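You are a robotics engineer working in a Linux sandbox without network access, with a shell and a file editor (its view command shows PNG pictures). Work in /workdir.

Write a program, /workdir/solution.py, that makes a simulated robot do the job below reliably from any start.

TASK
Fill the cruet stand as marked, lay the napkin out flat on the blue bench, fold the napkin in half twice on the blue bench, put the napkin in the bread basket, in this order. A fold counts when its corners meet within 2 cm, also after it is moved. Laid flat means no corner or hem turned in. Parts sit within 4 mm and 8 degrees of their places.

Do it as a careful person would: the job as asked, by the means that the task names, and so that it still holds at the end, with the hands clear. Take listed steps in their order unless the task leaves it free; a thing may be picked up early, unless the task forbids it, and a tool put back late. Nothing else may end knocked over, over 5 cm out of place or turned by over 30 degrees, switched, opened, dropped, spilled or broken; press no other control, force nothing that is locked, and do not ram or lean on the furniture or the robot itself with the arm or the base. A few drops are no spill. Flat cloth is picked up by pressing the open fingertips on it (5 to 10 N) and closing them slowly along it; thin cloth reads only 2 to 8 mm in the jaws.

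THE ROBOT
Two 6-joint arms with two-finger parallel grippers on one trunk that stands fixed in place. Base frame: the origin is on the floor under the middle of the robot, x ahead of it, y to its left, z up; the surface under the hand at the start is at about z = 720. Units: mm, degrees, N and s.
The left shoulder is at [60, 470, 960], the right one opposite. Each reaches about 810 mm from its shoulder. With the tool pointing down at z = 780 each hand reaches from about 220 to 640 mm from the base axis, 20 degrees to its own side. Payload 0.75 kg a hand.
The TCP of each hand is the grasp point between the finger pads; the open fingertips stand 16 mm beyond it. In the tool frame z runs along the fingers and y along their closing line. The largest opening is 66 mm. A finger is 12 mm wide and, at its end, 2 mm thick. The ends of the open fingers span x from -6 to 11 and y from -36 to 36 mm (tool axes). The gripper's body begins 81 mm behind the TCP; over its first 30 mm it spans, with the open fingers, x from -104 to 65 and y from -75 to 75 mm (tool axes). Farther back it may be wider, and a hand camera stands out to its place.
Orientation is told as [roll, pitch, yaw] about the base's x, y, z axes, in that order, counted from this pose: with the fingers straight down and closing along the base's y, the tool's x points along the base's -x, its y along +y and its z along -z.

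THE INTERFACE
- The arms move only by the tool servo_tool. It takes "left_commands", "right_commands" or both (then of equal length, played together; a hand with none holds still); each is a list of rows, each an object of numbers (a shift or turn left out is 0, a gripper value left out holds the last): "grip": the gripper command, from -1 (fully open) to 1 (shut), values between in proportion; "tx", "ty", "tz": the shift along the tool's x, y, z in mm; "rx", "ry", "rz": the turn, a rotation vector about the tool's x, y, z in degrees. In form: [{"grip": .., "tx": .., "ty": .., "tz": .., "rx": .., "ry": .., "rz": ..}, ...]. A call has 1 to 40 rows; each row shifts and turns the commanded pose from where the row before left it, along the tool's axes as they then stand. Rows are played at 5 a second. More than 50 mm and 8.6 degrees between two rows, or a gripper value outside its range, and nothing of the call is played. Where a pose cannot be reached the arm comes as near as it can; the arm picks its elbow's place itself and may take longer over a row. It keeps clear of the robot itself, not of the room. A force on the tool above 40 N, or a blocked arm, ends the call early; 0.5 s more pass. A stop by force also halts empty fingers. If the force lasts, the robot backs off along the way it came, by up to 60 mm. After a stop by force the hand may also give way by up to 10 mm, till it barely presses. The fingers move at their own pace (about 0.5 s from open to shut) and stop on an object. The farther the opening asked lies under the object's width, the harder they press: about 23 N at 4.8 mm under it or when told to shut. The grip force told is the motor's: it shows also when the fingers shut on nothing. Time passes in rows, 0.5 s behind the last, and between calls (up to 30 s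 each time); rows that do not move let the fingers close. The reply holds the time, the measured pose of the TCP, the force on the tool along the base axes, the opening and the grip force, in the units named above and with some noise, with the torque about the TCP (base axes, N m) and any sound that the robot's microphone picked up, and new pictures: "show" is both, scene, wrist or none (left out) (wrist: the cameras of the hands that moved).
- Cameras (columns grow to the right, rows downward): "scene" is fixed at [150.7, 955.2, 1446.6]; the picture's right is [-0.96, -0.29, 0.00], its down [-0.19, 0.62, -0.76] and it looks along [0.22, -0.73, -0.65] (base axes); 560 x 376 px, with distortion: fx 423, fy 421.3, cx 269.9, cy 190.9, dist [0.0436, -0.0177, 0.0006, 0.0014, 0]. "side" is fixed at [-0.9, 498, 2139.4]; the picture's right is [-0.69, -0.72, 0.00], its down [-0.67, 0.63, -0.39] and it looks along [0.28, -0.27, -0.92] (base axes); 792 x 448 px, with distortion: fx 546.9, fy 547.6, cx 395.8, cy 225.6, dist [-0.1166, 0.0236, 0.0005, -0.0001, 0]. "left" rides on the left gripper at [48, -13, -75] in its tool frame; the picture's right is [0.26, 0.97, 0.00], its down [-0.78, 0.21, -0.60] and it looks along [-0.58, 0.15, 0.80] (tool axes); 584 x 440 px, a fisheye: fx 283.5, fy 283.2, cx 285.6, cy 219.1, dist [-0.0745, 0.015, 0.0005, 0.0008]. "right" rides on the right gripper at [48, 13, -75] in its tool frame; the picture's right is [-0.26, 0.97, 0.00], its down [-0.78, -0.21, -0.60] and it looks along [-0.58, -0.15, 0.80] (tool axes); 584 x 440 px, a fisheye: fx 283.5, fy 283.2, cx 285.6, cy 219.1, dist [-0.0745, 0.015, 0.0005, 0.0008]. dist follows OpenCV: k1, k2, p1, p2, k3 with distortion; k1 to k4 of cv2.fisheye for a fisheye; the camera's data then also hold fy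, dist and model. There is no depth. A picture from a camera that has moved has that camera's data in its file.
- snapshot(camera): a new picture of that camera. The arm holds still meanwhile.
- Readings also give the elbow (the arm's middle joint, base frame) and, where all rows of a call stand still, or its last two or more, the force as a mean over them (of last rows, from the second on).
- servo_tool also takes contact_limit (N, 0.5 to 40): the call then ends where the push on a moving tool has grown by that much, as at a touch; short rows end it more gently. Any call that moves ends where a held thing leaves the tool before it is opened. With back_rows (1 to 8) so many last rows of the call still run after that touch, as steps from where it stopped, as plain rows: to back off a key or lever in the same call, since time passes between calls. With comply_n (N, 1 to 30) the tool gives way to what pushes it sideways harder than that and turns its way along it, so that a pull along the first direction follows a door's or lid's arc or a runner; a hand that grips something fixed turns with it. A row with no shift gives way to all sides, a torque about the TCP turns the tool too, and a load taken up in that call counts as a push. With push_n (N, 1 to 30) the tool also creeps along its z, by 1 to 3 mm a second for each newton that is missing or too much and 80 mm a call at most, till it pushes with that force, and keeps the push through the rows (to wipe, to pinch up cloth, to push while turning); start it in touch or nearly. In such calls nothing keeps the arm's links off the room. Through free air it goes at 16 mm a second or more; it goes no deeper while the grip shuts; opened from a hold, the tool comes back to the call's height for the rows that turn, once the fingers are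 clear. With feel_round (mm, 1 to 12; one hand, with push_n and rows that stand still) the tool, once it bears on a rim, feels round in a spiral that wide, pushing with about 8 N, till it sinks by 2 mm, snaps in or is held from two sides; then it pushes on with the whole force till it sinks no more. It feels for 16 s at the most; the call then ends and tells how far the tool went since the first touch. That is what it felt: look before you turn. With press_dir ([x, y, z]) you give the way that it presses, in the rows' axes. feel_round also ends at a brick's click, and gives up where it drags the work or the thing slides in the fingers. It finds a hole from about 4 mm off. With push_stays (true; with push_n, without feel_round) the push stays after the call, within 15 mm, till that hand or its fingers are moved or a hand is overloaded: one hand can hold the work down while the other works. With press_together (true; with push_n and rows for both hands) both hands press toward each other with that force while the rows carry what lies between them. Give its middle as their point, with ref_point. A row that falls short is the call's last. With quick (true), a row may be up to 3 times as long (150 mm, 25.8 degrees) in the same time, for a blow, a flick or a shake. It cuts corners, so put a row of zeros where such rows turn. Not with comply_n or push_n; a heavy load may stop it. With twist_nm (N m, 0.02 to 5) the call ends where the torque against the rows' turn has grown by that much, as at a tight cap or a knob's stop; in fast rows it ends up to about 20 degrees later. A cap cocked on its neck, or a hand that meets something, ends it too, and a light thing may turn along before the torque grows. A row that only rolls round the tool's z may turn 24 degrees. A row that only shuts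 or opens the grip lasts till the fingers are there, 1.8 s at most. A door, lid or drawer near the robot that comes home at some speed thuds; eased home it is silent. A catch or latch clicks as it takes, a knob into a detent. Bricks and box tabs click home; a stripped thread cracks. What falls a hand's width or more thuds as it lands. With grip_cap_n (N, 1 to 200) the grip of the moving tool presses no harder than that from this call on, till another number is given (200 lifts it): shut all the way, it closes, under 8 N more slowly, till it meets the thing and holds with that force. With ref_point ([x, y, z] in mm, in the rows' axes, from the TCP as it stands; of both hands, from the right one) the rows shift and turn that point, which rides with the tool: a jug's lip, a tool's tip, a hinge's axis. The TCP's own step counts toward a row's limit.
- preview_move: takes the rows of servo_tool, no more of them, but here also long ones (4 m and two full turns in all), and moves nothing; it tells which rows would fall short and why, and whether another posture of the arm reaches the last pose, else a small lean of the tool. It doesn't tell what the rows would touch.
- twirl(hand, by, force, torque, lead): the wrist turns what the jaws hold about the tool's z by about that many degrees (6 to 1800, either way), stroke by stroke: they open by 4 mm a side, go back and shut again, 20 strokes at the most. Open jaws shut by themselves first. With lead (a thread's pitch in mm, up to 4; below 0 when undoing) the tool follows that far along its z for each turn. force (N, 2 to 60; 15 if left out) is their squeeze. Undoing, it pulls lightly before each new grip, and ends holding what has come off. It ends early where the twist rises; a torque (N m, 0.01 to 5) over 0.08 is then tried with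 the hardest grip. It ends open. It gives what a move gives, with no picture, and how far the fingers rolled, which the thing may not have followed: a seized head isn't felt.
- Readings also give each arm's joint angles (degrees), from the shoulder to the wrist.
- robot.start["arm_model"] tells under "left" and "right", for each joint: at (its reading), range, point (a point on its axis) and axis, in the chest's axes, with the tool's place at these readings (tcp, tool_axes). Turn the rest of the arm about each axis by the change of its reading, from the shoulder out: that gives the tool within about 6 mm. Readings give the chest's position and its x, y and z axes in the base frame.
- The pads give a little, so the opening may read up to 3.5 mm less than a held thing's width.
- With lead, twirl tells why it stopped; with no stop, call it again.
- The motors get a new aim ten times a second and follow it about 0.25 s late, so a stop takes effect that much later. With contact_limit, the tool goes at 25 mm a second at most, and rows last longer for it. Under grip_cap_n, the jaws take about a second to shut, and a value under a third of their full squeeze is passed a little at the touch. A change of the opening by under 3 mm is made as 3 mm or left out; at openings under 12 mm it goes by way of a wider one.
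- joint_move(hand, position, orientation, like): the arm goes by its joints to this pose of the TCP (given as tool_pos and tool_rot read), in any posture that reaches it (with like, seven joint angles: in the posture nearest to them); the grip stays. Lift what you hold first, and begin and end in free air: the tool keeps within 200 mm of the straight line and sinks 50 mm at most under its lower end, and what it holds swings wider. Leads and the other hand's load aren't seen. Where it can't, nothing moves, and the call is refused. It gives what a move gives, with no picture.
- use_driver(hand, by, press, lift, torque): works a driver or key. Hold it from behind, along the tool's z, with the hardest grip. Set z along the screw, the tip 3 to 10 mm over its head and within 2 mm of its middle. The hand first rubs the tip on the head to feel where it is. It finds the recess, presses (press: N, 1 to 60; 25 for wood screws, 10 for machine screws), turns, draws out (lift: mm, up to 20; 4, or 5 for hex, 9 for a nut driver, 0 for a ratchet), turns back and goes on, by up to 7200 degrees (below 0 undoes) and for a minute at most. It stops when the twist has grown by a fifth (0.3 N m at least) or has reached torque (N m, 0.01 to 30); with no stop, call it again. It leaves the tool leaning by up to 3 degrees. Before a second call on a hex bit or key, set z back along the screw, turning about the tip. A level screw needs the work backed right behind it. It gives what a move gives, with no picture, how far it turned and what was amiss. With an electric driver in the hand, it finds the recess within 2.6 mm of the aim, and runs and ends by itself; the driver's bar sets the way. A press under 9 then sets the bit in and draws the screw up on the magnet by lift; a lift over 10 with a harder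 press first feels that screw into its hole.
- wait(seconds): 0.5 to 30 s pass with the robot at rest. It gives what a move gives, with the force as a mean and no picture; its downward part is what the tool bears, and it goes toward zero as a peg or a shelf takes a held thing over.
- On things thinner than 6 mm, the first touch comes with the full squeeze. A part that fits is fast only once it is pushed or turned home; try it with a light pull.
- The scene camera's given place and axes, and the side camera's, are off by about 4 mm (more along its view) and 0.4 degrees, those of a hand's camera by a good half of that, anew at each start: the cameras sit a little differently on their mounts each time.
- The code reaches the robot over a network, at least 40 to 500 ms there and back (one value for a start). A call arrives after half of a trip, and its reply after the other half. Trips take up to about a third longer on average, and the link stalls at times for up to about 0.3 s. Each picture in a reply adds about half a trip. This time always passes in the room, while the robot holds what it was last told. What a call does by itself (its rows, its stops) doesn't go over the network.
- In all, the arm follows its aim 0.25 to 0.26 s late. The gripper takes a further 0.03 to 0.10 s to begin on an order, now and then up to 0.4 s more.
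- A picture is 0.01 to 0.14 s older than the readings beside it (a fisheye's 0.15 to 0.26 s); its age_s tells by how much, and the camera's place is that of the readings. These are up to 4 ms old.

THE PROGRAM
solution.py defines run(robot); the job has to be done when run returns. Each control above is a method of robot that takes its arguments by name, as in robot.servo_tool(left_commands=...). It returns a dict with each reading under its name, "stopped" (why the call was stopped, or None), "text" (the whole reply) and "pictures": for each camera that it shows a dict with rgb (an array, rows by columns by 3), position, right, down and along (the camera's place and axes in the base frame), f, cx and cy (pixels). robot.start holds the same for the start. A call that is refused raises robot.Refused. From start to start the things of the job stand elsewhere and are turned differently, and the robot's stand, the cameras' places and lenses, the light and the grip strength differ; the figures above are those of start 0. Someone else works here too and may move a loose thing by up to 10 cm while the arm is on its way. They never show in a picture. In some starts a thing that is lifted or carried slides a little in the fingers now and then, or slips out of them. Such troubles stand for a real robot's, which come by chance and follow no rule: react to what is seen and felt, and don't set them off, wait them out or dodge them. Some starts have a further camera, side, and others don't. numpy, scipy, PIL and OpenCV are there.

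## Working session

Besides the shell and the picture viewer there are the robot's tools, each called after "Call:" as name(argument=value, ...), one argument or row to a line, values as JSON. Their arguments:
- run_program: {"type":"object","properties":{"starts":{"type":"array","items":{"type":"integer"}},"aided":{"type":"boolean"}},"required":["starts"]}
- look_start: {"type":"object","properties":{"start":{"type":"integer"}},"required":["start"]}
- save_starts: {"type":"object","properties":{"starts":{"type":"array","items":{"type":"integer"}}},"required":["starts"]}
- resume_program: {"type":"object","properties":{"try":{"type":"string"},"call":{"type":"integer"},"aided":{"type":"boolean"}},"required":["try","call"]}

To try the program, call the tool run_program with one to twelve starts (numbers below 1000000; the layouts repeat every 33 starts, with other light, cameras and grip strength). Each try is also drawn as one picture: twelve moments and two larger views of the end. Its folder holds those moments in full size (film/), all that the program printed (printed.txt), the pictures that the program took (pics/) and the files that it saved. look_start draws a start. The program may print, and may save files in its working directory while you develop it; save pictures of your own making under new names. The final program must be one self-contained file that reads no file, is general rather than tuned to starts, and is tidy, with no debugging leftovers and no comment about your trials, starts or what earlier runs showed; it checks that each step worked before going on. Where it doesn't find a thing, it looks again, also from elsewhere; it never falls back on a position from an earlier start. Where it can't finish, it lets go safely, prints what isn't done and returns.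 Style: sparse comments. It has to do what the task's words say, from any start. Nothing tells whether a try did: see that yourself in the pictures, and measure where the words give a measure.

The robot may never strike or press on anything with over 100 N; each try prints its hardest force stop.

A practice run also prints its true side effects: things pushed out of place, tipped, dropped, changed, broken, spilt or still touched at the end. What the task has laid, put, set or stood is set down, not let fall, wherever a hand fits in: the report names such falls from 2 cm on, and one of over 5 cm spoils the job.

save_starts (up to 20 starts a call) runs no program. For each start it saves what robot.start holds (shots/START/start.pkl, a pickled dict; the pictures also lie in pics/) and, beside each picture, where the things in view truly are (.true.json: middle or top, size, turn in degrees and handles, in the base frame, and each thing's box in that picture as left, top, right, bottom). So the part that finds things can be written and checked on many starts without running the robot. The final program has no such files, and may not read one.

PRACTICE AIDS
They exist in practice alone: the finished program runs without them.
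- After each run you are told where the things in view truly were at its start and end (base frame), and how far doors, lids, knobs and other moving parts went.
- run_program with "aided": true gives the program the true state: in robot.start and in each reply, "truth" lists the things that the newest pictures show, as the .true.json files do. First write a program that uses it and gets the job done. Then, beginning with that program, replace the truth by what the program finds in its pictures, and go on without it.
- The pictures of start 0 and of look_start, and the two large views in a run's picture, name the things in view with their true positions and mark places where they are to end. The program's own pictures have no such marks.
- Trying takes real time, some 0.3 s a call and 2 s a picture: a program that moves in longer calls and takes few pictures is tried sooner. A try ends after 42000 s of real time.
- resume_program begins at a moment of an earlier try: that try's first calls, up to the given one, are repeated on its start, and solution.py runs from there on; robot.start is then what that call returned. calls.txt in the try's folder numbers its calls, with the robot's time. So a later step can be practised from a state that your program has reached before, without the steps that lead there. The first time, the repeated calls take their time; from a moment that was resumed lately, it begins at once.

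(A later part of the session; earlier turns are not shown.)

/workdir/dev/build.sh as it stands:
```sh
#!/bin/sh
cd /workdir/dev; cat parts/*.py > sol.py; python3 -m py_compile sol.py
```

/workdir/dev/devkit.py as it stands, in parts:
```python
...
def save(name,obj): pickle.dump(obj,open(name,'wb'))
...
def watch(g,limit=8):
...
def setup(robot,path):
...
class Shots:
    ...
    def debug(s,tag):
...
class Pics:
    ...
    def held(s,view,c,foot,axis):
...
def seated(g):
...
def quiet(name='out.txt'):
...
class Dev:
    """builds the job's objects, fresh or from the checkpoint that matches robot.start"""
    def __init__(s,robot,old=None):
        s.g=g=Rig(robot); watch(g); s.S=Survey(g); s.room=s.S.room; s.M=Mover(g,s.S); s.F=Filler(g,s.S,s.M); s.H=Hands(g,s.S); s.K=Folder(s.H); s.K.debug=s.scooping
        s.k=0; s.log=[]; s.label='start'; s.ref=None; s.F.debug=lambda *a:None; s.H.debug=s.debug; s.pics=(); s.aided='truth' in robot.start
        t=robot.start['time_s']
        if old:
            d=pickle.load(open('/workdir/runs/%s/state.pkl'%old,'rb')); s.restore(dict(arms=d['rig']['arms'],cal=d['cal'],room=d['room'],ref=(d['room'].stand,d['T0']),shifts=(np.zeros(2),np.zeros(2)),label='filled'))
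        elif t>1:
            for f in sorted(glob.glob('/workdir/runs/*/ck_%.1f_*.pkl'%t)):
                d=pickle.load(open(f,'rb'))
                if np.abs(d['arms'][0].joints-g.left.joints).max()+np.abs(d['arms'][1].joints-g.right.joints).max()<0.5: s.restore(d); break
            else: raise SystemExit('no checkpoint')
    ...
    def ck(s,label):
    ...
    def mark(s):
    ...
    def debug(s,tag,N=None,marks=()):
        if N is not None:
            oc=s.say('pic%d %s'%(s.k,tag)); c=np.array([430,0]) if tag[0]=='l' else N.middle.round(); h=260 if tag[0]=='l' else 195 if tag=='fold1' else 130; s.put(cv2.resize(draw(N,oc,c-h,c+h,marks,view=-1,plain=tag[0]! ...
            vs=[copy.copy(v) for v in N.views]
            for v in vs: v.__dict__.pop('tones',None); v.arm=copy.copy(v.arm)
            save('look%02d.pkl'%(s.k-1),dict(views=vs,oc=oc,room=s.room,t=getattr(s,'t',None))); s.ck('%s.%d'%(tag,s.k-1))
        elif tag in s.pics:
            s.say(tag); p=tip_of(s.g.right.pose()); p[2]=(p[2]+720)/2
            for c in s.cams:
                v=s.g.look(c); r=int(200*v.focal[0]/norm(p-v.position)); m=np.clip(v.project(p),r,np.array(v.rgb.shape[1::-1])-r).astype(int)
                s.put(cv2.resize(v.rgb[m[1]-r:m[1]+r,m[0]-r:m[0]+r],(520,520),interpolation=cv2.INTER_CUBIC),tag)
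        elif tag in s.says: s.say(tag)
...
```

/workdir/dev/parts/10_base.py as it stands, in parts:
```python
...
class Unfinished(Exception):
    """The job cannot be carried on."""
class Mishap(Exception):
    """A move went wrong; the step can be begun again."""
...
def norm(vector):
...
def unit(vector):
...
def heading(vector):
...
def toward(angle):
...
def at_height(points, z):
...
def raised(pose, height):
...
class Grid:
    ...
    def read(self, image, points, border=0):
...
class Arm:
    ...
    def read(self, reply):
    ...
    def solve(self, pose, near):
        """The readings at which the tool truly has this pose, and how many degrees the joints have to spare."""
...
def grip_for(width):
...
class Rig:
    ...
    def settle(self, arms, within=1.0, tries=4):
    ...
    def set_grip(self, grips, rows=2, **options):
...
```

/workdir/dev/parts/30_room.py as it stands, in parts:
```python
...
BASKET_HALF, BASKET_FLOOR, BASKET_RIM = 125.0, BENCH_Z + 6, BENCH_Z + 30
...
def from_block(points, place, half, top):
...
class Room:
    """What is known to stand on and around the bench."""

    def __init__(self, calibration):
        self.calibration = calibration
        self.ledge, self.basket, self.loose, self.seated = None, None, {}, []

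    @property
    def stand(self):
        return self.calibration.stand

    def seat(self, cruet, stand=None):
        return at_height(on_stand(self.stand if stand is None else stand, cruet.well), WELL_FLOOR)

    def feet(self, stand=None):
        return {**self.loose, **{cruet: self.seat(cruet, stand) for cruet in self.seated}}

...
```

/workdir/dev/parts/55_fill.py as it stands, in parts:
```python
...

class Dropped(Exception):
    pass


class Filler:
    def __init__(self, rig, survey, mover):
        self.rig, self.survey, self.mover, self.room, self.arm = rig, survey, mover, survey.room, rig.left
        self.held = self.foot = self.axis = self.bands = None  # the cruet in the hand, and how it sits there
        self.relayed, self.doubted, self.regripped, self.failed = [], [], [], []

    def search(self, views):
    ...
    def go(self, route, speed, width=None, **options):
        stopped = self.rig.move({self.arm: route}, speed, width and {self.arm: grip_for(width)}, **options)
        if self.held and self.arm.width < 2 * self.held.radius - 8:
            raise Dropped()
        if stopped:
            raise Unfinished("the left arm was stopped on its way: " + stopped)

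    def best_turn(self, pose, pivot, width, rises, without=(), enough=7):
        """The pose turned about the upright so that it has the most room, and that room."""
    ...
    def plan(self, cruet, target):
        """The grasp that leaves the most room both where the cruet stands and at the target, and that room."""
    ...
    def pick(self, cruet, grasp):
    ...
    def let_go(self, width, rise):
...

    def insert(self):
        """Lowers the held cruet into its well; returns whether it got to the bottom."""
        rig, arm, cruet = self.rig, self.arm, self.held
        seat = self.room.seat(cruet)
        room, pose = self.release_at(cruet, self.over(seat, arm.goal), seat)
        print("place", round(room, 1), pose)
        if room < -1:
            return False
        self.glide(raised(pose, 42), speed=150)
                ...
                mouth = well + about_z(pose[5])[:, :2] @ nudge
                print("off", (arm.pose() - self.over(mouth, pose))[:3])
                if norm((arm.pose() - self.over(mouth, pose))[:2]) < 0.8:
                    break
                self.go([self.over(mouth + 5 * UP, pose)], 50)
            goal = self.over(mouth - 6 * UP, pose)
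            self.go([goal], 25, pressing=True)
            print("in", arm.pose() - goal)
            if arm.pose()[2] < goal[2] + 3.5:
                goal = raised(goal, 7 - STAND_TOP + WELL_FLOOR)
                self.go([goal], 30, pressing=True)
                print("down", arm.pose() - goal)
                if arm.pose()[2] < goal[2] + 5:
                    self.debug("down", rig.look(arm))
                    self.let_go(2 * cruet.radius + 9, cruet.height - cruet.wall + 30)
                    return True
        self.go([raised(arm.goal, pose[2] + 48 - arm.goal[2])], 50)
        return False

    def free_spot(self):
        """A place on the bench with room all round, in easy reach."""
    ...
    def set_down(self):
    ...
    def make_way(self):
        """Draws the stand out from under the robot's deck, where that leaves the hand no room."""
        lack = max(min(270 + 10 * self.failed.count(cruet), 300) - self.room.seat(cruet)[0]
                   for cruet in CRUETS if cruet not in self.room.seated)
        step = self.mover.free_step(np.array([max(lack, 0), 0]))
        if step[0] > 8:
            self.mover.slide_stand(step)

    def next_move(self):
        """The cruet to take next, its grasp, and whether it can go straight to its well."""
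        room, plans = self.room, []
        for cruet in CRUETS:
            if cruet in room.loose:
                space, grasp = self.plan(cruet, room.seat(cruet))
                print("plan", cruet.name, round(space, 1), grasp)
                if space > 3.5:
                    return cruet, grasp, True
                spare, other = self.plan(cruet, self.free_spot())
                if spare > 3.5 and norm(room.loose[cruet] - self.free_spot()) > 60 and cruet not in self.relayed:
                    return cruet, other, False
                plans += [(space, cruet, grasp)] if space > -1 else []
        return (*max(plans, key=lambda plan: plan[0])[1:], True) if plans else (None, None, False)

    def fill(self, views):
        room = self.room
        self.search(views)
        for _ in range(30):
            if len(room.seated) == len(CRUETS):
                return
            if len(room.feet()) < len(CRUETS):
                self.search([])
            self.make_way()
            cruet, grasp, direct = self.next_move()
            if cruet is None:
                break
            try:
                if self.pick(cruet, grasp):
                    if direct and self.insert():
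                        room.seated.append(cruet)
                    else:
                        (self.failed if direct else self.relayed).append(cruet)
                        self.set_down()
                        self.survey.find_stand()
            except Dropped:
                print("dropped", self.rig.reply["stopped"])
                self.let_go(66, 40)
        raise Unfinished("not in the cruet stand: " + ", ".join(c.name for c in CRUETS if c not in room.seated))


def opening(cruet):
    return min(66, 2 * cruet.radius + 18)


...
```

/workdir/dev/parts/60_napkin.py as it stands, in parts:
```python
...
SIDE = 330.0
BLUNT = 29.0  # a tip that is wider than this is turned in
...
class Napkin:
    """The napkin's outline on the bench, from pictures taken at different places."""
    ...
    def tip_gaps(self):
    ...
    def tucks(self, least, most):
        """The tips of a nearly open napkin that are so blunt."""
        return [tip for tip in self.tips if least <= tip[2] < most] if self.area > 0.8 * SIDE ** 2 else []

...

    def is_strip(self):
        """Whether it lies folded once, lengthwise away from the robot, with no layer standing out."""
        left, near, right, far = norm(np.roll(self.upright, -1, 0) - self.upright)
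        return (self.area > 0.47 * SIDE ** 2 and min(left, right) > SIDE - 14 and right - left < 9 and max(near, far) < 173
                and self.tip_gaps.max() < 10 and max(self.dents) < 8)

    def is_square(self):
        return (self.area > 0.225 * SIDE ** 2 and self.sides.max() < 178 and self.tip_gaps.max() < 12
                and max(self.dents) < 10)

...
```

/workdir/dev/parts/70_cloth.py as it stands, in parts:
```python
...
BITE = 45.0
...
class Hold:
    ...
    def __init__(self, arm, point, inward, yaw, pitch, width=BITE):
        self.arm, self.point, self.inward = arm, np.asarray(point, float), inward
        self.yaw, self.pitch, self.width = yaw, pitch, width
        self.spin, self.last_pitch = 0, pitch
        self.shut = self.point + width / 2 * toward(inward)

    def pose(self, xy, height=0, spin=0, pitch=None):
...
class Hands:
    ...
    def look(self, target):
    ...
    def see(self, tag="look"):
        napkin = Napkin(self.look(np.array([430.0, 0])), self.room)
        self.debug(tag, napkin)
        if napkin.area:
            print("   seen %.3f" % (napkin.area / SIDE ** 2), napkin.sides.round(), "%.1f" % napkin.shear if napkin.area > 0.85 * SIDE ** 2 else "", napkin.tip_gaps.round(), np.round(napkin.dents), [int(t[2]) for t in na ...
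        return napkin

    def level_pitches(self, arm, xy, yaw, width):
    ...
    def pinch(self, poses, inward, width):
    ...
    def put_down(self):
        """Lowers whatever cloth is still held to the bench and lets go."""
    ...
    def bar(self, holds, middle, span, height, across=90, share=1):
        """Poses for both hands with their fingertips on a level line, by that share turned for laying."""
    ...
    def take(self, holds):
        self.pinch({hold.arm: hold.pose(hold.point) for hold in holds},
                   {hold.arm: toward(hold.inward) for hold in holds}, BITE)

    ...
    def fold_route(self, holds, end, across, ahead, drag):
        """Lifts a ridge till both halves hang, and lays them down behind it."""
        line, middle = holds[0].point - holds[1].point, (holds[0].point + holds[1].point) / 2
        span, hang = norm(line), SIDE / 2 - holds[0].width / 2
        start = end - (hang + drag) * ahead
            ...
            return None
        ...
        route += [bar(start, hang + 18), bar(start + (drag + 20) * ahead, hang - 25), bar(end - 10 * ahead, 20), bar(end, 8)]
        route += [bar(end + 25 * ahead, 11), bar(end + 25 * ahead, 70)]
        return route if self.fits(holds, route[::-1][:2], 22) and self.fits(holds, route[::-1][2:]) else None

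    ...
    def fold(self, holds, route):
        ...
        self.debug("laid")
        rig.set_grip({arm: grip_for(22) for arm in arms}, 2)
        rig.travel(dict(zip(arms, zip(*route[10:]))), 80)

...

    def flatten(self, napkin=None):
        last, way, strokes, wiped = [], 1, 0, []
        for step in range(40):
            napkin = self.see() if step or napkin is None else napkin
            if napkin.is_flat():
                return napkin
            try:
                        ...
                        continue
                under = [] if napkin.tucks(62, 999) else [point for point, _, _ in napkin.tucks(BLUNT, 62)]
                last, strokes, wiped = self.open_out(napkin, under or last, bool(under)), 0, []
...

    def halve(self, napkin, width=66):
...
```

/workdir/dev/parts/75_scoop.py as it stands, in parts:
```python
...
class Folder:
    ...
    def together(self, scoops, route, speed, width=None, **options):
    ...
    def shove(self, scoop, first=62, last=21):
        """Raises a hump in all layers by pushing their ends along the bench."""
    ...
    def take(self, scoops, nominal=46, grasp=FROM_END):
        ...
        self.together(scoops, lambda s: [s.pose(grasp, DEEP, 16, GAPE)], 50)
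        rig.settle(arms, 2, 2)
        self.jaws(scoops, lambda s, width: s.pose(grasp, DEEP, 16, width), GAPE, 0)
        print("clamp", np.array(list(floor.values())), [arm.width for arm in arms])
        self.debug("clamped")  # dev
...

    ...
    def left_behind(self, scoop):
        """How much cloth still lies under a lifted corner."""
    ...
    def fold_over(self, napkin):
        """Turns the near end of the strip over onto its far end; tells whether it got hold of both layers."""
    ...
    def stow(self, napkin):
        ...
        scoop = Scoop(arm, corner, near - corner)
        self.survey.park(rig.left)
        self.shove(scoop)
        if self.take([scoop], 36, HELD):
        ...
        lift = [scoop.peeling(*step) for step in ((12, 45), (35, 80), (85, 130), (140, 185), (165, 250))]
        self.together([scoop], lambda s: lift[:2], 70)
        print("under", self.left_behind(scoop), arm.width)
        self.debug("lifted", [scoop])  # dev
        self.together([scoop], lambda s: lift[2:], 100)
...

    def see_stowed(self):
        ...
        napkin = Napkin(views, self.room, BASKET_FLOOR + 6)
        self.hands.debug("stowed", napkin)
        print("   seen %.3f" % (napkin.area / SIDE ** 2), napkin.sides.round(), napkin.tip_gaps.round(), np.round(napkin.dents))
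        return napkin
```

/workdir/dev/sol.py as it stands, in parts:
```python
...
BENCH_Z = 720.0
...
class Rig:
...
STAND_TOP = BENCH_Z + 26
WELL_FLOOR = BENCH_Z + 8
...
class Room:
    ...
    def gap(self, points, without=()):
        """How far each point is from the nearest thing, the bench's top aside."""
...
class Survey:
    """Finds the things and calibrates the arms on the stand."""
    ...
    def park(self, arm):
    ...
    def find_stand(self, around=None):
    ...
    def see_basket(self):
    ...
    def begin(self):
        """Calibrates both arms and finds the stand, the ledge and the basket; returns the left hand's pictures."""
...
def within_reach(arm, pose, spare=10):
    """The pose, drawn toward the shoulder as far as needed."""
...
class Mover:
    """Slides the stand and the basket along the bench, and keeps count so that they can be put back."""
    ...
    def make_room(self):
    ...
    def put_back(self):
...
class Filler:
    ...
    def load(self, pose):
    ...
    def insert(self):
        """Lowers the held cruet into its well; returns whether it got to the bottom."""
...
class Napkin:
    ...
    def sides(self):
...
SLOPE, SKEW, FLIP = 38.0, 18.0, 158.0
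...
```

View /workdir/dev/o.png

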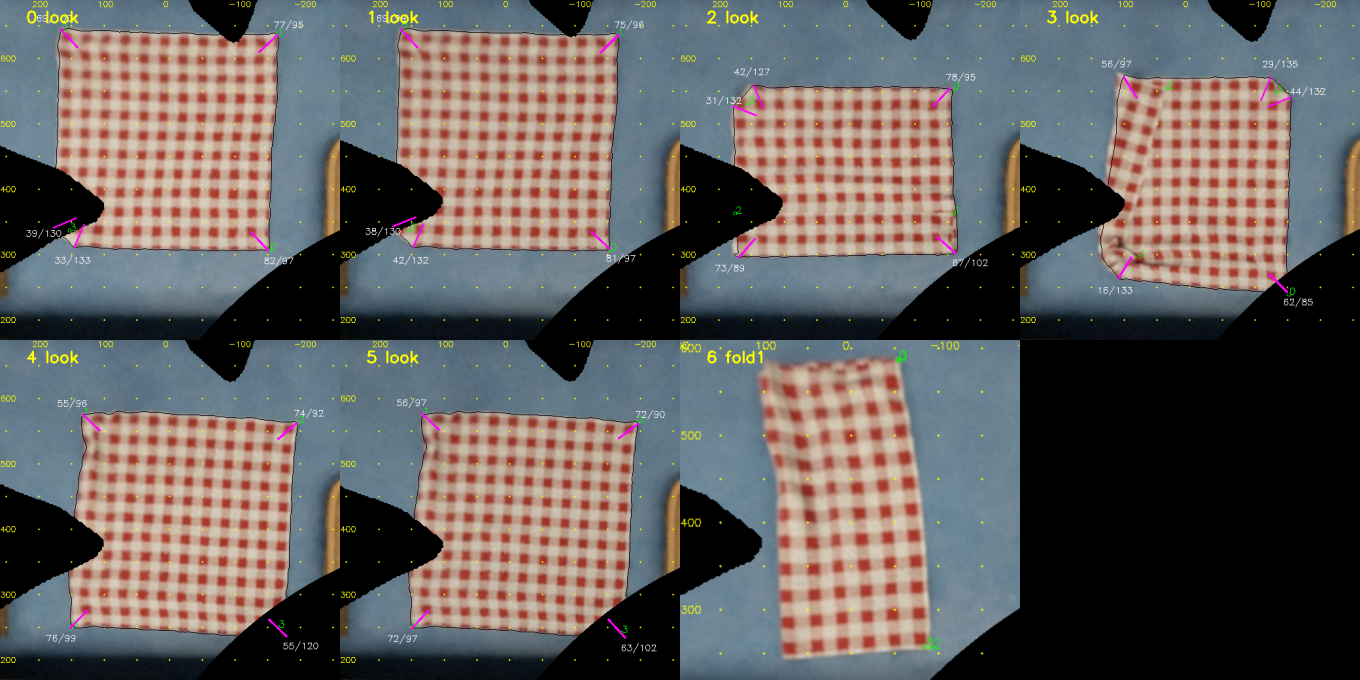

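```bash
cd /workdir
cd dev; cat > g15.py <<'E'
"""g15.py RUN... : measures of all fold1 looks"""
import sys,glob,re; sys.path.insert(0,'/workdir/dev')
from devkit import *
for d in sorted(sum([glob.glob('/workdir/runs/%s*'%r) for r in sys.argv[1:]],[])):
    for f in glob.glob(d+'/ck_*fold1.*'):
        k=int(f.split('.')[-2]); L=pickle.load(open(d+'/look%02d.pkl'%k,'rb')); N=Napkin(L['views'],L['room']); oc=L['oc']
        if oc is None: continue
        fl,nl,nr,fr=N.upright; u=unit(fr-nr); v=toward(heading(u)+90)
        o=np.argsort(oc[:,:2]@u); gap=[]
        for a,b in (o[:2],o[2:]): e=oc[a]-oc[b]; gap.append([round(abs(e[:2]@u)),round(abs(e[:2]@v)),round(abs(e[2]))])
        print(d[-11:],k,gap,'area %.3f'%(N.area/SIDE**2),'w',N.end_widths().round(),'len',norm(fl-nl).round(),norm(fr-nr).round(),N.tip_gaps.round(),np.round(N.dents),N.is_strip())
E
python3 - <<'E'
def sub(f,a,b,n=1):
    s=open('parts/'+f).read(); assert a in s,(f,a); open('parts/'+f,'w').write(s.replace(a,b) if n==0 else s.replace(a,b,n))
sub('60_napkin.py','if self.area > 0.8 * SIDE ** 2 else []','if self.area > 0.65 * SIDE ** 2 else []')
sub('70_cloth.py','under = [] if napkin.tucks(62, 999) else [point for point, _, _ in napkin.tucks(BLUNT, 62)]',
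 'under = [point for point, _, _ in napkin.tucks(BLUNT, 62) if napkin.area > 0.93 * SIDE ** 2]')
s=open('parts/60_napkin.py').read()
a=s.index('    def is_strip(self):'); b=s.index('    def is_square(')
s=s[:a]+'''    def end_widths(self):
        """How wide a strip that runs away from the robot is near its two ends."""
        _, _, near, far = self.upright
        along, across = (self.inner - near) @ unit(far - near), (self.outline - near) @ toward(heading(far - near) + 90)
        places = (self.outline - near) @ unit(far - near)
        return np.array([np.ptp(across[np.abs(places - end) < 40]) for end in (along.min(), along.max())])

    def is_strip(self):
        """Whether it lies folded once, lengthwise away from the robot, with no layer standing out."""
        left, _, right, _ = norm(np.roll(self.upright, -1, 0) - self.upright)
        return (self.area > 0.46 * SIDE ** 2 and min(left, right) > SIDE - 14 and right - left < 13
                and self.end_widths().max() < 175 and self.tip_gaps.max() < 14 and max(self.dents) < 12)

'''+s[b:]
open('parts/60_napkin.py','w').write(s)
E
sh build.sh; python3 g15.py 057 090 092; python3 g9.py 3 440 090_start11:12 090_start14:10 092_start17:6
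```

```text
/057_start6 8 [[20, 0, 6], [18, 19, 7]] area 0.519 w [158. 171.] len 336.0 346.0 [ 6. 14.  3.  3.] [11.  5.] False
/057_start8 23 [[3, 1, 5], [2, 2, 3]] area 0.511 w [164. 170.] len 336.0 336.0 [5. 7. 0. 3.] [5. 3.] True
090_start11 12 [[1, 1, 2], [1, 22, 0]] area 0.497 w [163. 176.] len 325.0 332.0 [7. 7. 4. 1.] [7. 7.] False
090_start14 10 [[11, 4, 1], [2, 6, 0]] area 0.491 w [166. 146.] len 341.0 335.0 [10.  6. 11.  5.] [7. 4.] True
092_start17 6 [[3, 9, 5], [1, 2, 3]] area 0.492 w [166. 155.] len 336.0 337.0 [5. 7. 2. 0.] [5. 3.] True
```

View /workdir/dev/o.png

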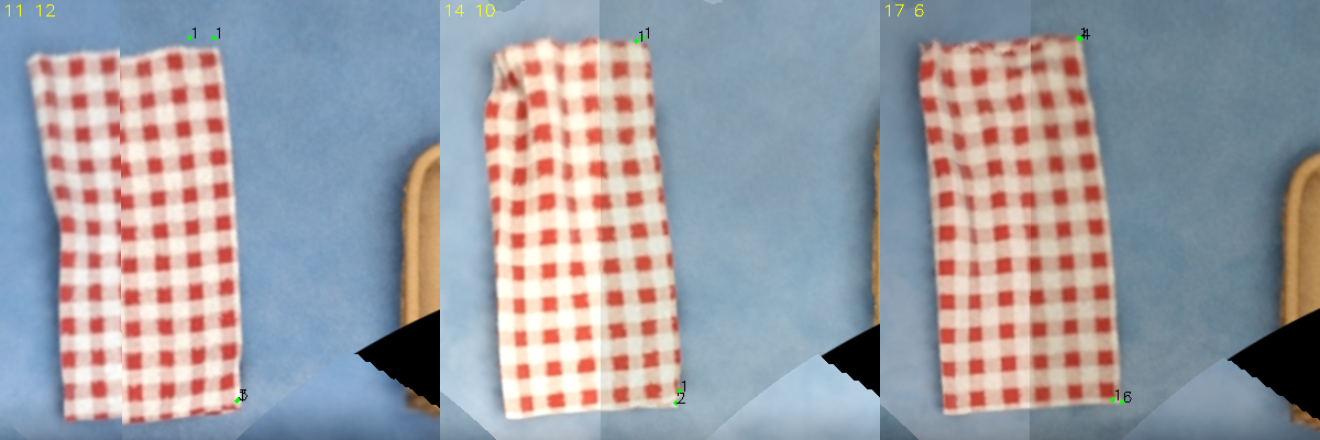

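```bash
cd /workdir; grep -n -m1 "plan toothpick" runs/090_start2/out.txt; awk '/plan toothpick/{f=1} f' runs/090_start2/out.txt | head -48 | cut -c1-170; grep -h -E "^(width|off|in |down|place|slide)" runs/090_start1[0147]/out.txt | grep -E "^width" | cut -c1-80 | head -30
```

```text
68:plan toothpick pot 9.0 [653.8 442.9 769.    0.  -20.   -2.6]
plan toothpick pot 9.0 [653.8 442.9 769.    0.  -20.   -2.6]
check toothpick pot [-0.5  1.5  0. ]
hover [-0.   0.3  0. ] [0. 0.] 0.5454545454545454
width 32.5 [ 2.6 -0.1  4.  -0.1 -0.4  0.1]
held 3.925580195415598
place 12.6 [271.1 427.5 781.2   0.  -20.   28.7]
slide -0.5 0.76
aim 117 0.99
   well [-2.   1.1  0.5]
aim 108 0.97
   well [-2.   1.   0.3]
off [0.4 0.8 5.9]
aim 107 0.97
   well [-1.9  1.   0.4]
off [-0.2  0.3  4.7]
in [ 2.5  0.9  4.2 -0.3 -0.7 -0.7]
aim 108 0.94
   well [-2.3  0.6  0.3]
off [2.6 0.7 5.5]
aim 102 1.0
   well [-2.1  0.8  0.4]
off [ 0.1 -0.6  5.4]
in [ 2.9  1.2  3.8 -0.1 -1.   0.1]
aim 97 0.8
   well [-1.9  0.7  0.6]
off [-1.6 -1.6  5.1]
aim 103 0.92
   well [-2.   0.9  0.2]
off [ 0.2 -0.3  5.5]
in [ 1.7  1.   3.1 -0.4 -0.3  0.1]
down [ 5.7  1.7  6.7 -0.7 -1.3  0.1]
set down at -11
draw 3.0 [19.4  0. ]
plan toothpick pot 9.0 [500.  460.  769.    0.  -20.   -1.3]
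check toothpick pot [ 1.6 -0.1  0. ]
hover [2.2 2.1 0. ] [0. 0.] 0.5454545454545454
width 0.5 [ 2.2  0.5  1.7 -0.2 -0.8  0.1]
plan toothpick pot 9.0 [505.3 468.4 769.    0.  -20.   -0.2]
check toothpick pot None
plan toothpick pot 9.0 [505.1 467.9 769.    0.  -20.   -0.3]
check toothpick pot [10.5 -2.7  0. ]
hover [-0.7  0.7  0. ] [0. 0.] 0.6136363636363636
width 0.0 [ 2.2 -0.   2.4  0.  -0.4 -0. ]
plan toothpick pot 6.1 [506.6 472.4 769.    0.  -10.    0.3]
check toothpick pot [-3.5  1.   0. ]
hover [-4.2 -0.9  0. ] [0.  0.3] 0.6363636363636364
width 0.0 [ 1.8  0.6  1.6 -0.2 -0.5 -0.2]
plan toothpick pot 6.1 [507.  483.1 769.    0.  -10.    1.7]
width 48.7 [0.9 0.7 0.1 0.1 0.2 0. ]
width 48.7 [-0.2  0.6 -1.7 -0.4 -0.1  0.1]
width 48.9 [-1.2  0.7 -1.6 -0.2  0.1  0.9]
width 32.5 [-0.8  0.3 -0.2 -0.  -0.   0.1]
width 32.8 [ 0.   0.2 -0.6  0.2 -0.1  0.1]
width 32.8 [ 1.2 -0.1  0.4 -0.1 -0.3 -0.4]
width 49.0 [-0.9  0.9 -0.7 -0.2  0.   0.5]
width 48.6 [-0.6 -0.5 -0.3  0.1  0.1 -0.2]
width 32.6 [-0.3 -1.3 -0.3 -0.3 -0.  -0.2]
width 32.6 [-0.2 -1.  -1.4 -0.1 -0.1 -0.1]
width 32.6 [ 0.1  0.  -0.5 -0.2 -0.1  0.3]
width 48.6 [-0.3 -0.4  0.1 -0.1 -0.   0.1]
width 48.8 [-1.1 -0.1 -1.7 -0.1  0.2 -0. ]
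width 48.8 [ 1.2 -0.9  0.8  0.2 -0.5 -0.1]
width 32.6 [-0.   0.2 -0.3  0.3 -0.1  0.3]
width 33.0 [-0.2  0.  -0.4 -0.1 -0.3  0.1]
width 32.8 [ 0.8  0.2 -1.3  0.   0.3  0.4]
width 32.8 [-1.8  0.3 -0.9 -0.2  0.4  0.2]
width 48.7 [ 0.3 -1.   0.3 -0.2 -0.2  0. ]
width 48.9 [ 1.1  0.6  3.3  0.1 -0.1  0.4]
width 32.5 [ 2.6  0.6  1.1  0.7 -0.  -0.3]
width 33.0 [ 1.2 -0.2  3.1  0.1 -0.4  0.1]
width 32.8 [ 0.6 -0.5 -1.5  0.1 -0.2  0.1]
```

```bash
cd /workdir/dev; grep -h "^under" ../runs/08[0-9]*/printed.txt ../runs/08[0-9]*/out.txt ../runs/090*/out.txt 2>/dev/null | head -12; grep -n "seen" ../runs/084*/printed.txt ../runs/084*/out.txt 2>/dev/null | tail -3; grep -n "def blind" -A22 parts/20_stand.py; grep -n "WELL\|STAND_TOP =" parts/20_stand.py | head
```

```text
under [np.float64(0.0), np.float64(0.0)]
under [np.float64(1.0)]
under [np.float64(0.8238095238095238)]
under [np.float64(0.8047619047619048), np.float64(0.0)]
under [np.float64(0.0), np.float64(0.0)]
under [np.float64(0.0), np.float64(0.0)]
../runs/084_start8/printed.txt:7:   seen 0.259 [167. 167. 169. 170.] 0.9 [5. 8. 4. 3.] [5. 2.]
../runs/084_start8/printed.txt:18:   seen 0.251 [164. 157. 169. 172.] 0.2 [1. 3. 2. 3.] [7. 4.]
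../runs/084_start8/out.txt:2:   seen 0.511 [336. 167. 336. 165.] 0.0 [5. 7. 1. 3.] [5. 3.]
17:def blind(view, margin=6):
18-    """Where a picture shows the hand's own fingers, or nothing."""
19-    mask = np.zeros(view.rgb.shape[:2], np.uint8)
20-    if view.arm:
21-        position, axes = view.tool
22-        for sign in (1, -1):
23-            sections = finger_outline(view.width, sign)
24-            for a, b in zip(sections, sections[1:]):
25-                steps = np.linspace(a, b, 4)
26-                for k in range(3):
27-                    paint_hull(mask, view, steps[k:k + 2].reshape(-1, 3) @ axes.T + position)
28-        mask[norm(np.stack(np.indices(mask.shape)[::-1], -1) - view.middle) > view.focal[0]] = 1
29-        mask[int(view.middle[1] + 0.62 * view.focal[1]):] = 1
30-        mask = cv2.dilate(mask, disc(margin))
31-    mask[:2] = mask[-2:] = mask[:, :2] = mask[:, -2:] = 1
32-    return mask
33-
34-
35-def edge_normals(view, points, tangents, outward, pose=None):
36-    pixels = view.project(points, pose)
37-    along = view.project(points + 0.5 * tangents, pose) - pixels
38-    normals = unit(along[..., ::-1] * [1, -1])
39-    side = np.sum(normals * (view.project(points + 0.5 * outward, pose) - pixels), -1)
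66:STAND_TOP = BENCH_Z + 26
67:WELL_FLOOR = BENCH_Z + 8
71:WELLS = {"oil flask": (-43, 28, 26), "vinegar flask": (43, 28, 26),
77:    for x, y, radius in WELLS.values():
102:    for x, y, radius in WELLS.values():
```

```bash
cd /workdir/dev; grep -h "^clamp" ../runs/08[0-9]*/printed.txt ../runs/090*/out.txt | head -14; python3 - <<'E'
def sub(f,a,b,n=1):
    s=open('parts/'+f).read(); assert a in s,(f,a); open('parts/'+f,'w').write(s.replace(a,b) if n==0 else s.replace(a,b,n))
sub('55_fill.py','''class Dropped(Exception):
    pass


''','')
sub('55_fill.py','''        if self.held and self.arm.width < 2 * self.held.radius - 8:
            raise Dropped()
        if stopped:
            raise Unfinished("the left arm was stopped on its way: " + stopped)
''','''        if self.held and self.arm.width < 2 * self.held.radius - 8:
            self.held = None
            raise Mishap("a cruet slipped out of the hand")
        if stopped:
            raise Mishap("the left arm was stopped on its way: " + stopped)
''')
sub('55_fill.py','''            if arm.pose()[2] < goal[2] + 3.5:
                goal = raised(goal, 7 - STAND_TOP + WELL_FLOOR)
                self.go([goal], 30, pressing=True)
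                print("down", arm.pose() - goal)
                if arm.pose()[2] < goal[2] + 5:
                    self.debug("down", rig.look(arm))
                    self.let_go(2 * cruet.radius + 9, cruet.height - cruet.wall + 30)
                    return True
''','''            if arm.pose()[2] < goal[2] + 3.5 and self.sink(raised(goal, 7 - STAND_TOP + WELL_FLOOR)):
                self.let_go(2 * cruet.radius + 9, cruet.height - cruet.wall + 30)
                return True
''')
sub('55_fill.py','''    def insert(self):''','''    def sink(self, goal):
        """Lowers the held cruet inside its well, giving way to the well's sides; returns whether it is deep in."""
        for _ in range(3):
            self.go([goal], 30, pressing=True)
            off = self.arm.pose() - goal
            print("down", off)
            if off[2] < 4:
                break
            goal = goal + np.r_[off[:2], 0, 0, 0, 0]
        return off[2] < 9

    def insert(self):''')
s=open('parts/55_fill.py').read()
a=s.index('    def next_move(self):'); b=s.index('def opening(cruet)')
s=s[:a]+'''    def next_move(self):
        """The cruet to take next, its grasp, and whether it can go straight to its well."""
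        room, plans = self.room, []
        for cruet in sorted(CRUETS, key=lambda cruet: self.tried.count(cruet) // 3):
            if cruet in room.loose and self.tried.count(cruet) < 9:
                space, grasp = self.plan(cruet, room.seat(cruet))
                print("plan", cruet.name, round(space, 1), grasp)
                if space > 3.5:
                    return cruet, grasp, True
                spare, other = self.plan(cruet, self.free_spot())
                if spare > 3.5 and norm(room.loose[cruet] - self.free_spot()) > 60 and cruet not in self.relayed:
                    return cruet, other, False
                plans += [(space, cruet, grasp)] if space > -1 else []
        return (*max(plans, key=lambda plan: plan[0])[1:], True) if plans else (None, None, False)

    def recover(self):
        """Frees the hand after a move that went wrong."""
        if self.held:
            self.go([within_reach(self.arm, raised(self.arm.goal, 30), 2)], 50)
            self.set_down()
        else:
            self.let_go(min(66, self.arm.width + 40), 40)

    def move_cruet(self, cruet, grasp, direct):
        self.tried.append(cruet)
        if self.pick(cruet, grasp):
            if direct and self.insert():
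                self.room.seated.append(cruet)
            else:
                (self.failed if direct else self.relayed).append(cruet)
                self.set_down()
                self.survey.find_stand()

    def fill(self, views):
        room = self.room
        self.search(views)
        for _ in range(30):
            try:
                if len(room.feet()) < len(CRUETS):
                    self.search([])
                self.make_way()
                cruet, grasp, direct = self.next_move()
                if cruet is None:
                    break
                self.move_cruet(cruet, grasp, direct)
            except Mishap as mishap:
                print("mishap", mishap)
                self.recover()
            if len(room.seated) == len(CRUETS):
                return
        raise Unfinished("not in the cruet stand: " + ", ".join(c.name for c in CRUETS if c not in room.seated))


'''+s[b:]
s=s.replace("self.relayed, self.doubted, self.regripped, self.failed = [], [], [], []","self.tried, self.relayed, self.doubted, self.regripped, self.failed = [], [], [], [], []")
s=s.replace('''        lack = max(min(270 + 10 * self.failed.count(cruet), 300) - self.room.seat(cruet)[0]
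                   for cruet in CRUETS if cruet not in self.room.seated)''','''        lack = max(min(270 + 10 * self.failed.count(cruet), 300) - self.room.seat(cruet)[0]
                   for cruet in CRUETS if cruet not in self.room.seated)''')
open('parts/55_fill.py','w').write(s)

sub('30_room.py','''    @property
    def front(self):''','''    def in_basket(self, points, margin=0):
        return from_block(at_height(points, 0), self.basket, BASKET_HALF, 2000).max() < -margin

    @property
    def front(self):''')
sub('70_cloth.py','''        self.spin, self.last_pitch = 0, pitch
''','''        self.spin, self.last_pitch = 0, pitch
''')
sub('70_cloth.py','''        self.pinch({hold.arm: hold.pose(hold.point) for hold in holds},
                   {hold.arm: toward(hold.inward) for hold in holds}, BITE)''','''        floor = lambda point: (BASKET_FLOOR - BENCH_Z) * self.room.in_basket(point)
        self.pinch({hold.arm: hold.pose(hold.point, floor(hold.point)) for hold in holds},
                   {hold.arm: toward(hold.inward) for hold in holds}, BITE)''')
sub('70_cloth.py','''        rig.set_grip({arm: grip_for(22) for arm in arms}, 2)
''','''        rig.settle(arms, 2, 2)
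        rig.set_grip({arm: grip_for(22) for arm in arms}, 2)
''')
sub('70_cloth.py','route += [bar(end + 25 * ahead, 11), bar(end + 25 * ahead, 70)]','route += [bar(end + 25 * ahead, 9), bar(end + 25 * ahead, 70)]')
sub('70_cloth.py','''    def flatten(self, napkin=None):
        last, way, strokes, wiped = [], 1, 0, []
        for step in range(40):
            napkin = self.see() if step or napkin is None else napkin
''','''    def flatten(self, napkin):
        last, way, strokes, wiped = [], 1, 0, []
        for step in range(40):
            napkin = self.see() if step else napkin
''')
sub('70_cloth.py','''        napkin = Napkin(self.look(np.array([430.0, 0])), self.room)
        self.debug(tag, napkin)
        if napkin.area:
            print("   seen %.3f" % (napkin.area / SIDE ** 2), napkin.sides.round(), "%.1f" % napkin.shear if napkin.area > 0.85 * SIDE ** 2 else "", napkin.tip_gaps.round(), np.round(napkin.dents), [int(t[2]) for t in napkin.tips])  # dev
        return napkin
''','''        for target in ([430.0, 0], [400.0, -150], [400.0, 150]):
            napkin = Napkin(self.look(np.array(target)), self.room)
            if napkin.area > 0.08 * SIDE ** 2:
                self.debug(tag, napkin)
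                return napkin
        raise Unfinished("the napkin was not found")
''')
sub('75_scoop.py','''        self.together([scoop], lambda s: lift[:2], 70)
        print("under", self.left_behind(scoop), arm.width)
''','''        self.together([scoop], lambda s: lift[:2], 70)
        print("layers", arm.width)
''')
sub('75_scoop.py','''        self.hands.debug("stowed", napkin)
        print("   seen %.3f" % (napkin.area / SIDE ** 2), napkin.sides.round(), napkin.tip_gaps.round(), np.round(napkin.dents))
        return napkin
''','''        if napkin.area < 0.08 * SIDE ** 2:
            return self.hands.see()
        self.hands.debug("stowed", napkin)
        return napkin
''')
sub('75_scoop.py','''        self.survey.park(rig.left)
        self.shove(scoop)''','''        self.shove(scoop)''')
open('parts/80_job.py','w').write('''

# ---------------------------------------------------------------- the job

class Job:
    def __init__(self, robot):
        self.rig = Rig(robot)
        self.survey = Survey(self.rig)
        self.mover = Mover(self.rig, self.survey)
        self.filler = Filler(self.rig, self.survey, self.mover)
        self.hands = Hands(self.rig, self.survey)
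        self.folder = Folder(self.hands)

    def fold_twice(self, napkin):
        """Returns the napkin as it then lies, and whether it is folded twice."""
        napkin = self.hands.halve(napkin)
        for _ in range(3):
            if not napkin.is_strip():
                break
            if self.folder.fold_over(napkin):
                napkin = self.hands.see("fold2")
                return napkin, napkin.is_square()
            napkin = self.hands.see("fold1")
        return napkin, False

    def stow(self, napkin):
        """Returns the napkin as it then lies, and whether that is folded in the basket."""
        self.survey.park(self.rig.left)
        self.survey.see_basket()
        for _ in range(3):
            if self.folder.stow(napkin):
                napkin = self.folder.see_stowed()
                return napkin, napkin.is_square() and self.survey.room.in_basket(napkin.outline)
            napkin = self.hands.see("fold2")
            if not napkin.is_square():
                break
        return napkin, False

    def do_napkin(self):
        napkin = self.hands.see()
        for _ in range(6):
            try:
                napkin, done = self.fold_twice(self.hands.flatten(napkin))
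                if done:
                    napkin, done = self.stow(napkin)
                if done:
                    return
            except Mishap as mishap:
                print("mishap", mishap)
                self.hands.put_down()
                napkin = self.hands.see()
        raise Unfinished("the napkin is not folded in the basket")

    def clear_bench(self):
        self.survey.park(self.rig.left)
        self.survey.see_basket()
        self.survey.park(self.rig.right)
        self.survey.find_stand()
        self.mover.make_room()
''')
s=open('devkit.py').read()
s=s.replace("s.g=g=Rig(robot); watch(g); s.S=Survey(g); s.room=s.S.room; s.M=Mover(g,s.S); s.F=Filler(g,s.S,s.M); s.H=Hands(g,s.S); s.K=Folder(s.H); s.K.debug=s.scooping",
 "s.J=J=Job(robot); s.g=g=J.rig; watch(g); s.S=J.survey; s.room=s.S.room; s.M,s.F,s.H,s.K=J.mover,J.filler,J.hands,J.folder; s.K.debug=s.scooping; s.limit=99")
s=s.replace("""            save('look%02d.pkl'%(s.k-1),dict(views=vs,oc=oc,room=s.room,t=getattr(s,'t',None))); s.ck('%s.%d'%(tag,s.k-1))
""","""            save('look%02d.pkl'%(s.k-1),dict(views=vs,oc=oc,room=s.room,t=getattr(s,'t',None))); s.ck('%s.%d'%(tag,s.k-1))
            print("   seen %.3f" % (N.area / SIDE ** 2), N.sides.round(), "%.1f" % N.shear if N.area > 0.85 * SIDE ** 2 else "", N.tip_gaps.round(), np.round(N.dents), [int(t[2]) for t in N.tips], N.end_widths().round() if tag=='fold1' else '')
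            s.limit-=1
            if s.limit<=0 and tag=='look': raise Unfinished('dev limit')
""")
s+='''
def keepview(name,*views,**more):
    vs=[copy.copy(v) for v in views]
    for v in vs: v.__dict__.pop('tones',None); v.arm=copy.copy(v.arm)
    save(name,dict(views=vs,**more))
def whole(robot,limit=24,zooms=True,setup=None):
    import traceback
    D=Dev(robot); g,S,M,F,H,K,J=D.g,D.S,D.M,D.F,D.H,D.K,D.J; D.zooms=zooms; D.limit=limit
    if setup: setup(D)
    with quiet():
        try:
            if D.label=='start':
                V=S.begin(); D.mark(); keepview('empty.pkl',*V[-5:-4],room=D.room); D.ck('begun')
                try: F.fill(V)
                finally:
                    if D.aided: print('SEATED',seated(g))
                D.ck('filled')
            if D.label=='filled':
                keepview('full.pkl',S.find_stand(),room=D.room); J.clear_bench(); D.mark(); D.ck('room')
            if D.label.startswith('fold'):
                N=H.see(D.label[:5])
                if D.label.startswith('fold1') and K.fold_over(N): N=H.see('fold2')
                if N.is_square() and J.stow(N)[1]: print('DONE',g.reply['time_s']); return
            J.do_napkin(); print('DONE',g.reply['time_s'])
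        except Exception: traceback.print_exc(file=sys.stdout)
        finally:
            if D.putback:
                try: M.put_back()
                except Exception: traceback.print_exc(file=sys.stdout)
Dev.putback=True
import sys
'''
open('devkit.py','w').write(s)
E
sh build.sh; python3 -c "import devkit"; cat > ../solution.py <<'E'
import sys; sys.path.insert(0,'/workdir/dev')
from devkit import *
def run(robot): whole(robot)
E
```

```text
clamp [-3.3  0.7] [1.8, 2.1]
clamp [0.6] [2.3]
clamp [0.4] [3.0]
clamp [0.5] [2.8]
clamp [-3.   0.7] [0.0, 2.1]
clamp [0.6] [2.1]
clamp [-3.2  0.9] [1.8, 2.1]
clamp [0.6] [2.8]
clamp [0.8 0.3] [1.7, 2.0]
```

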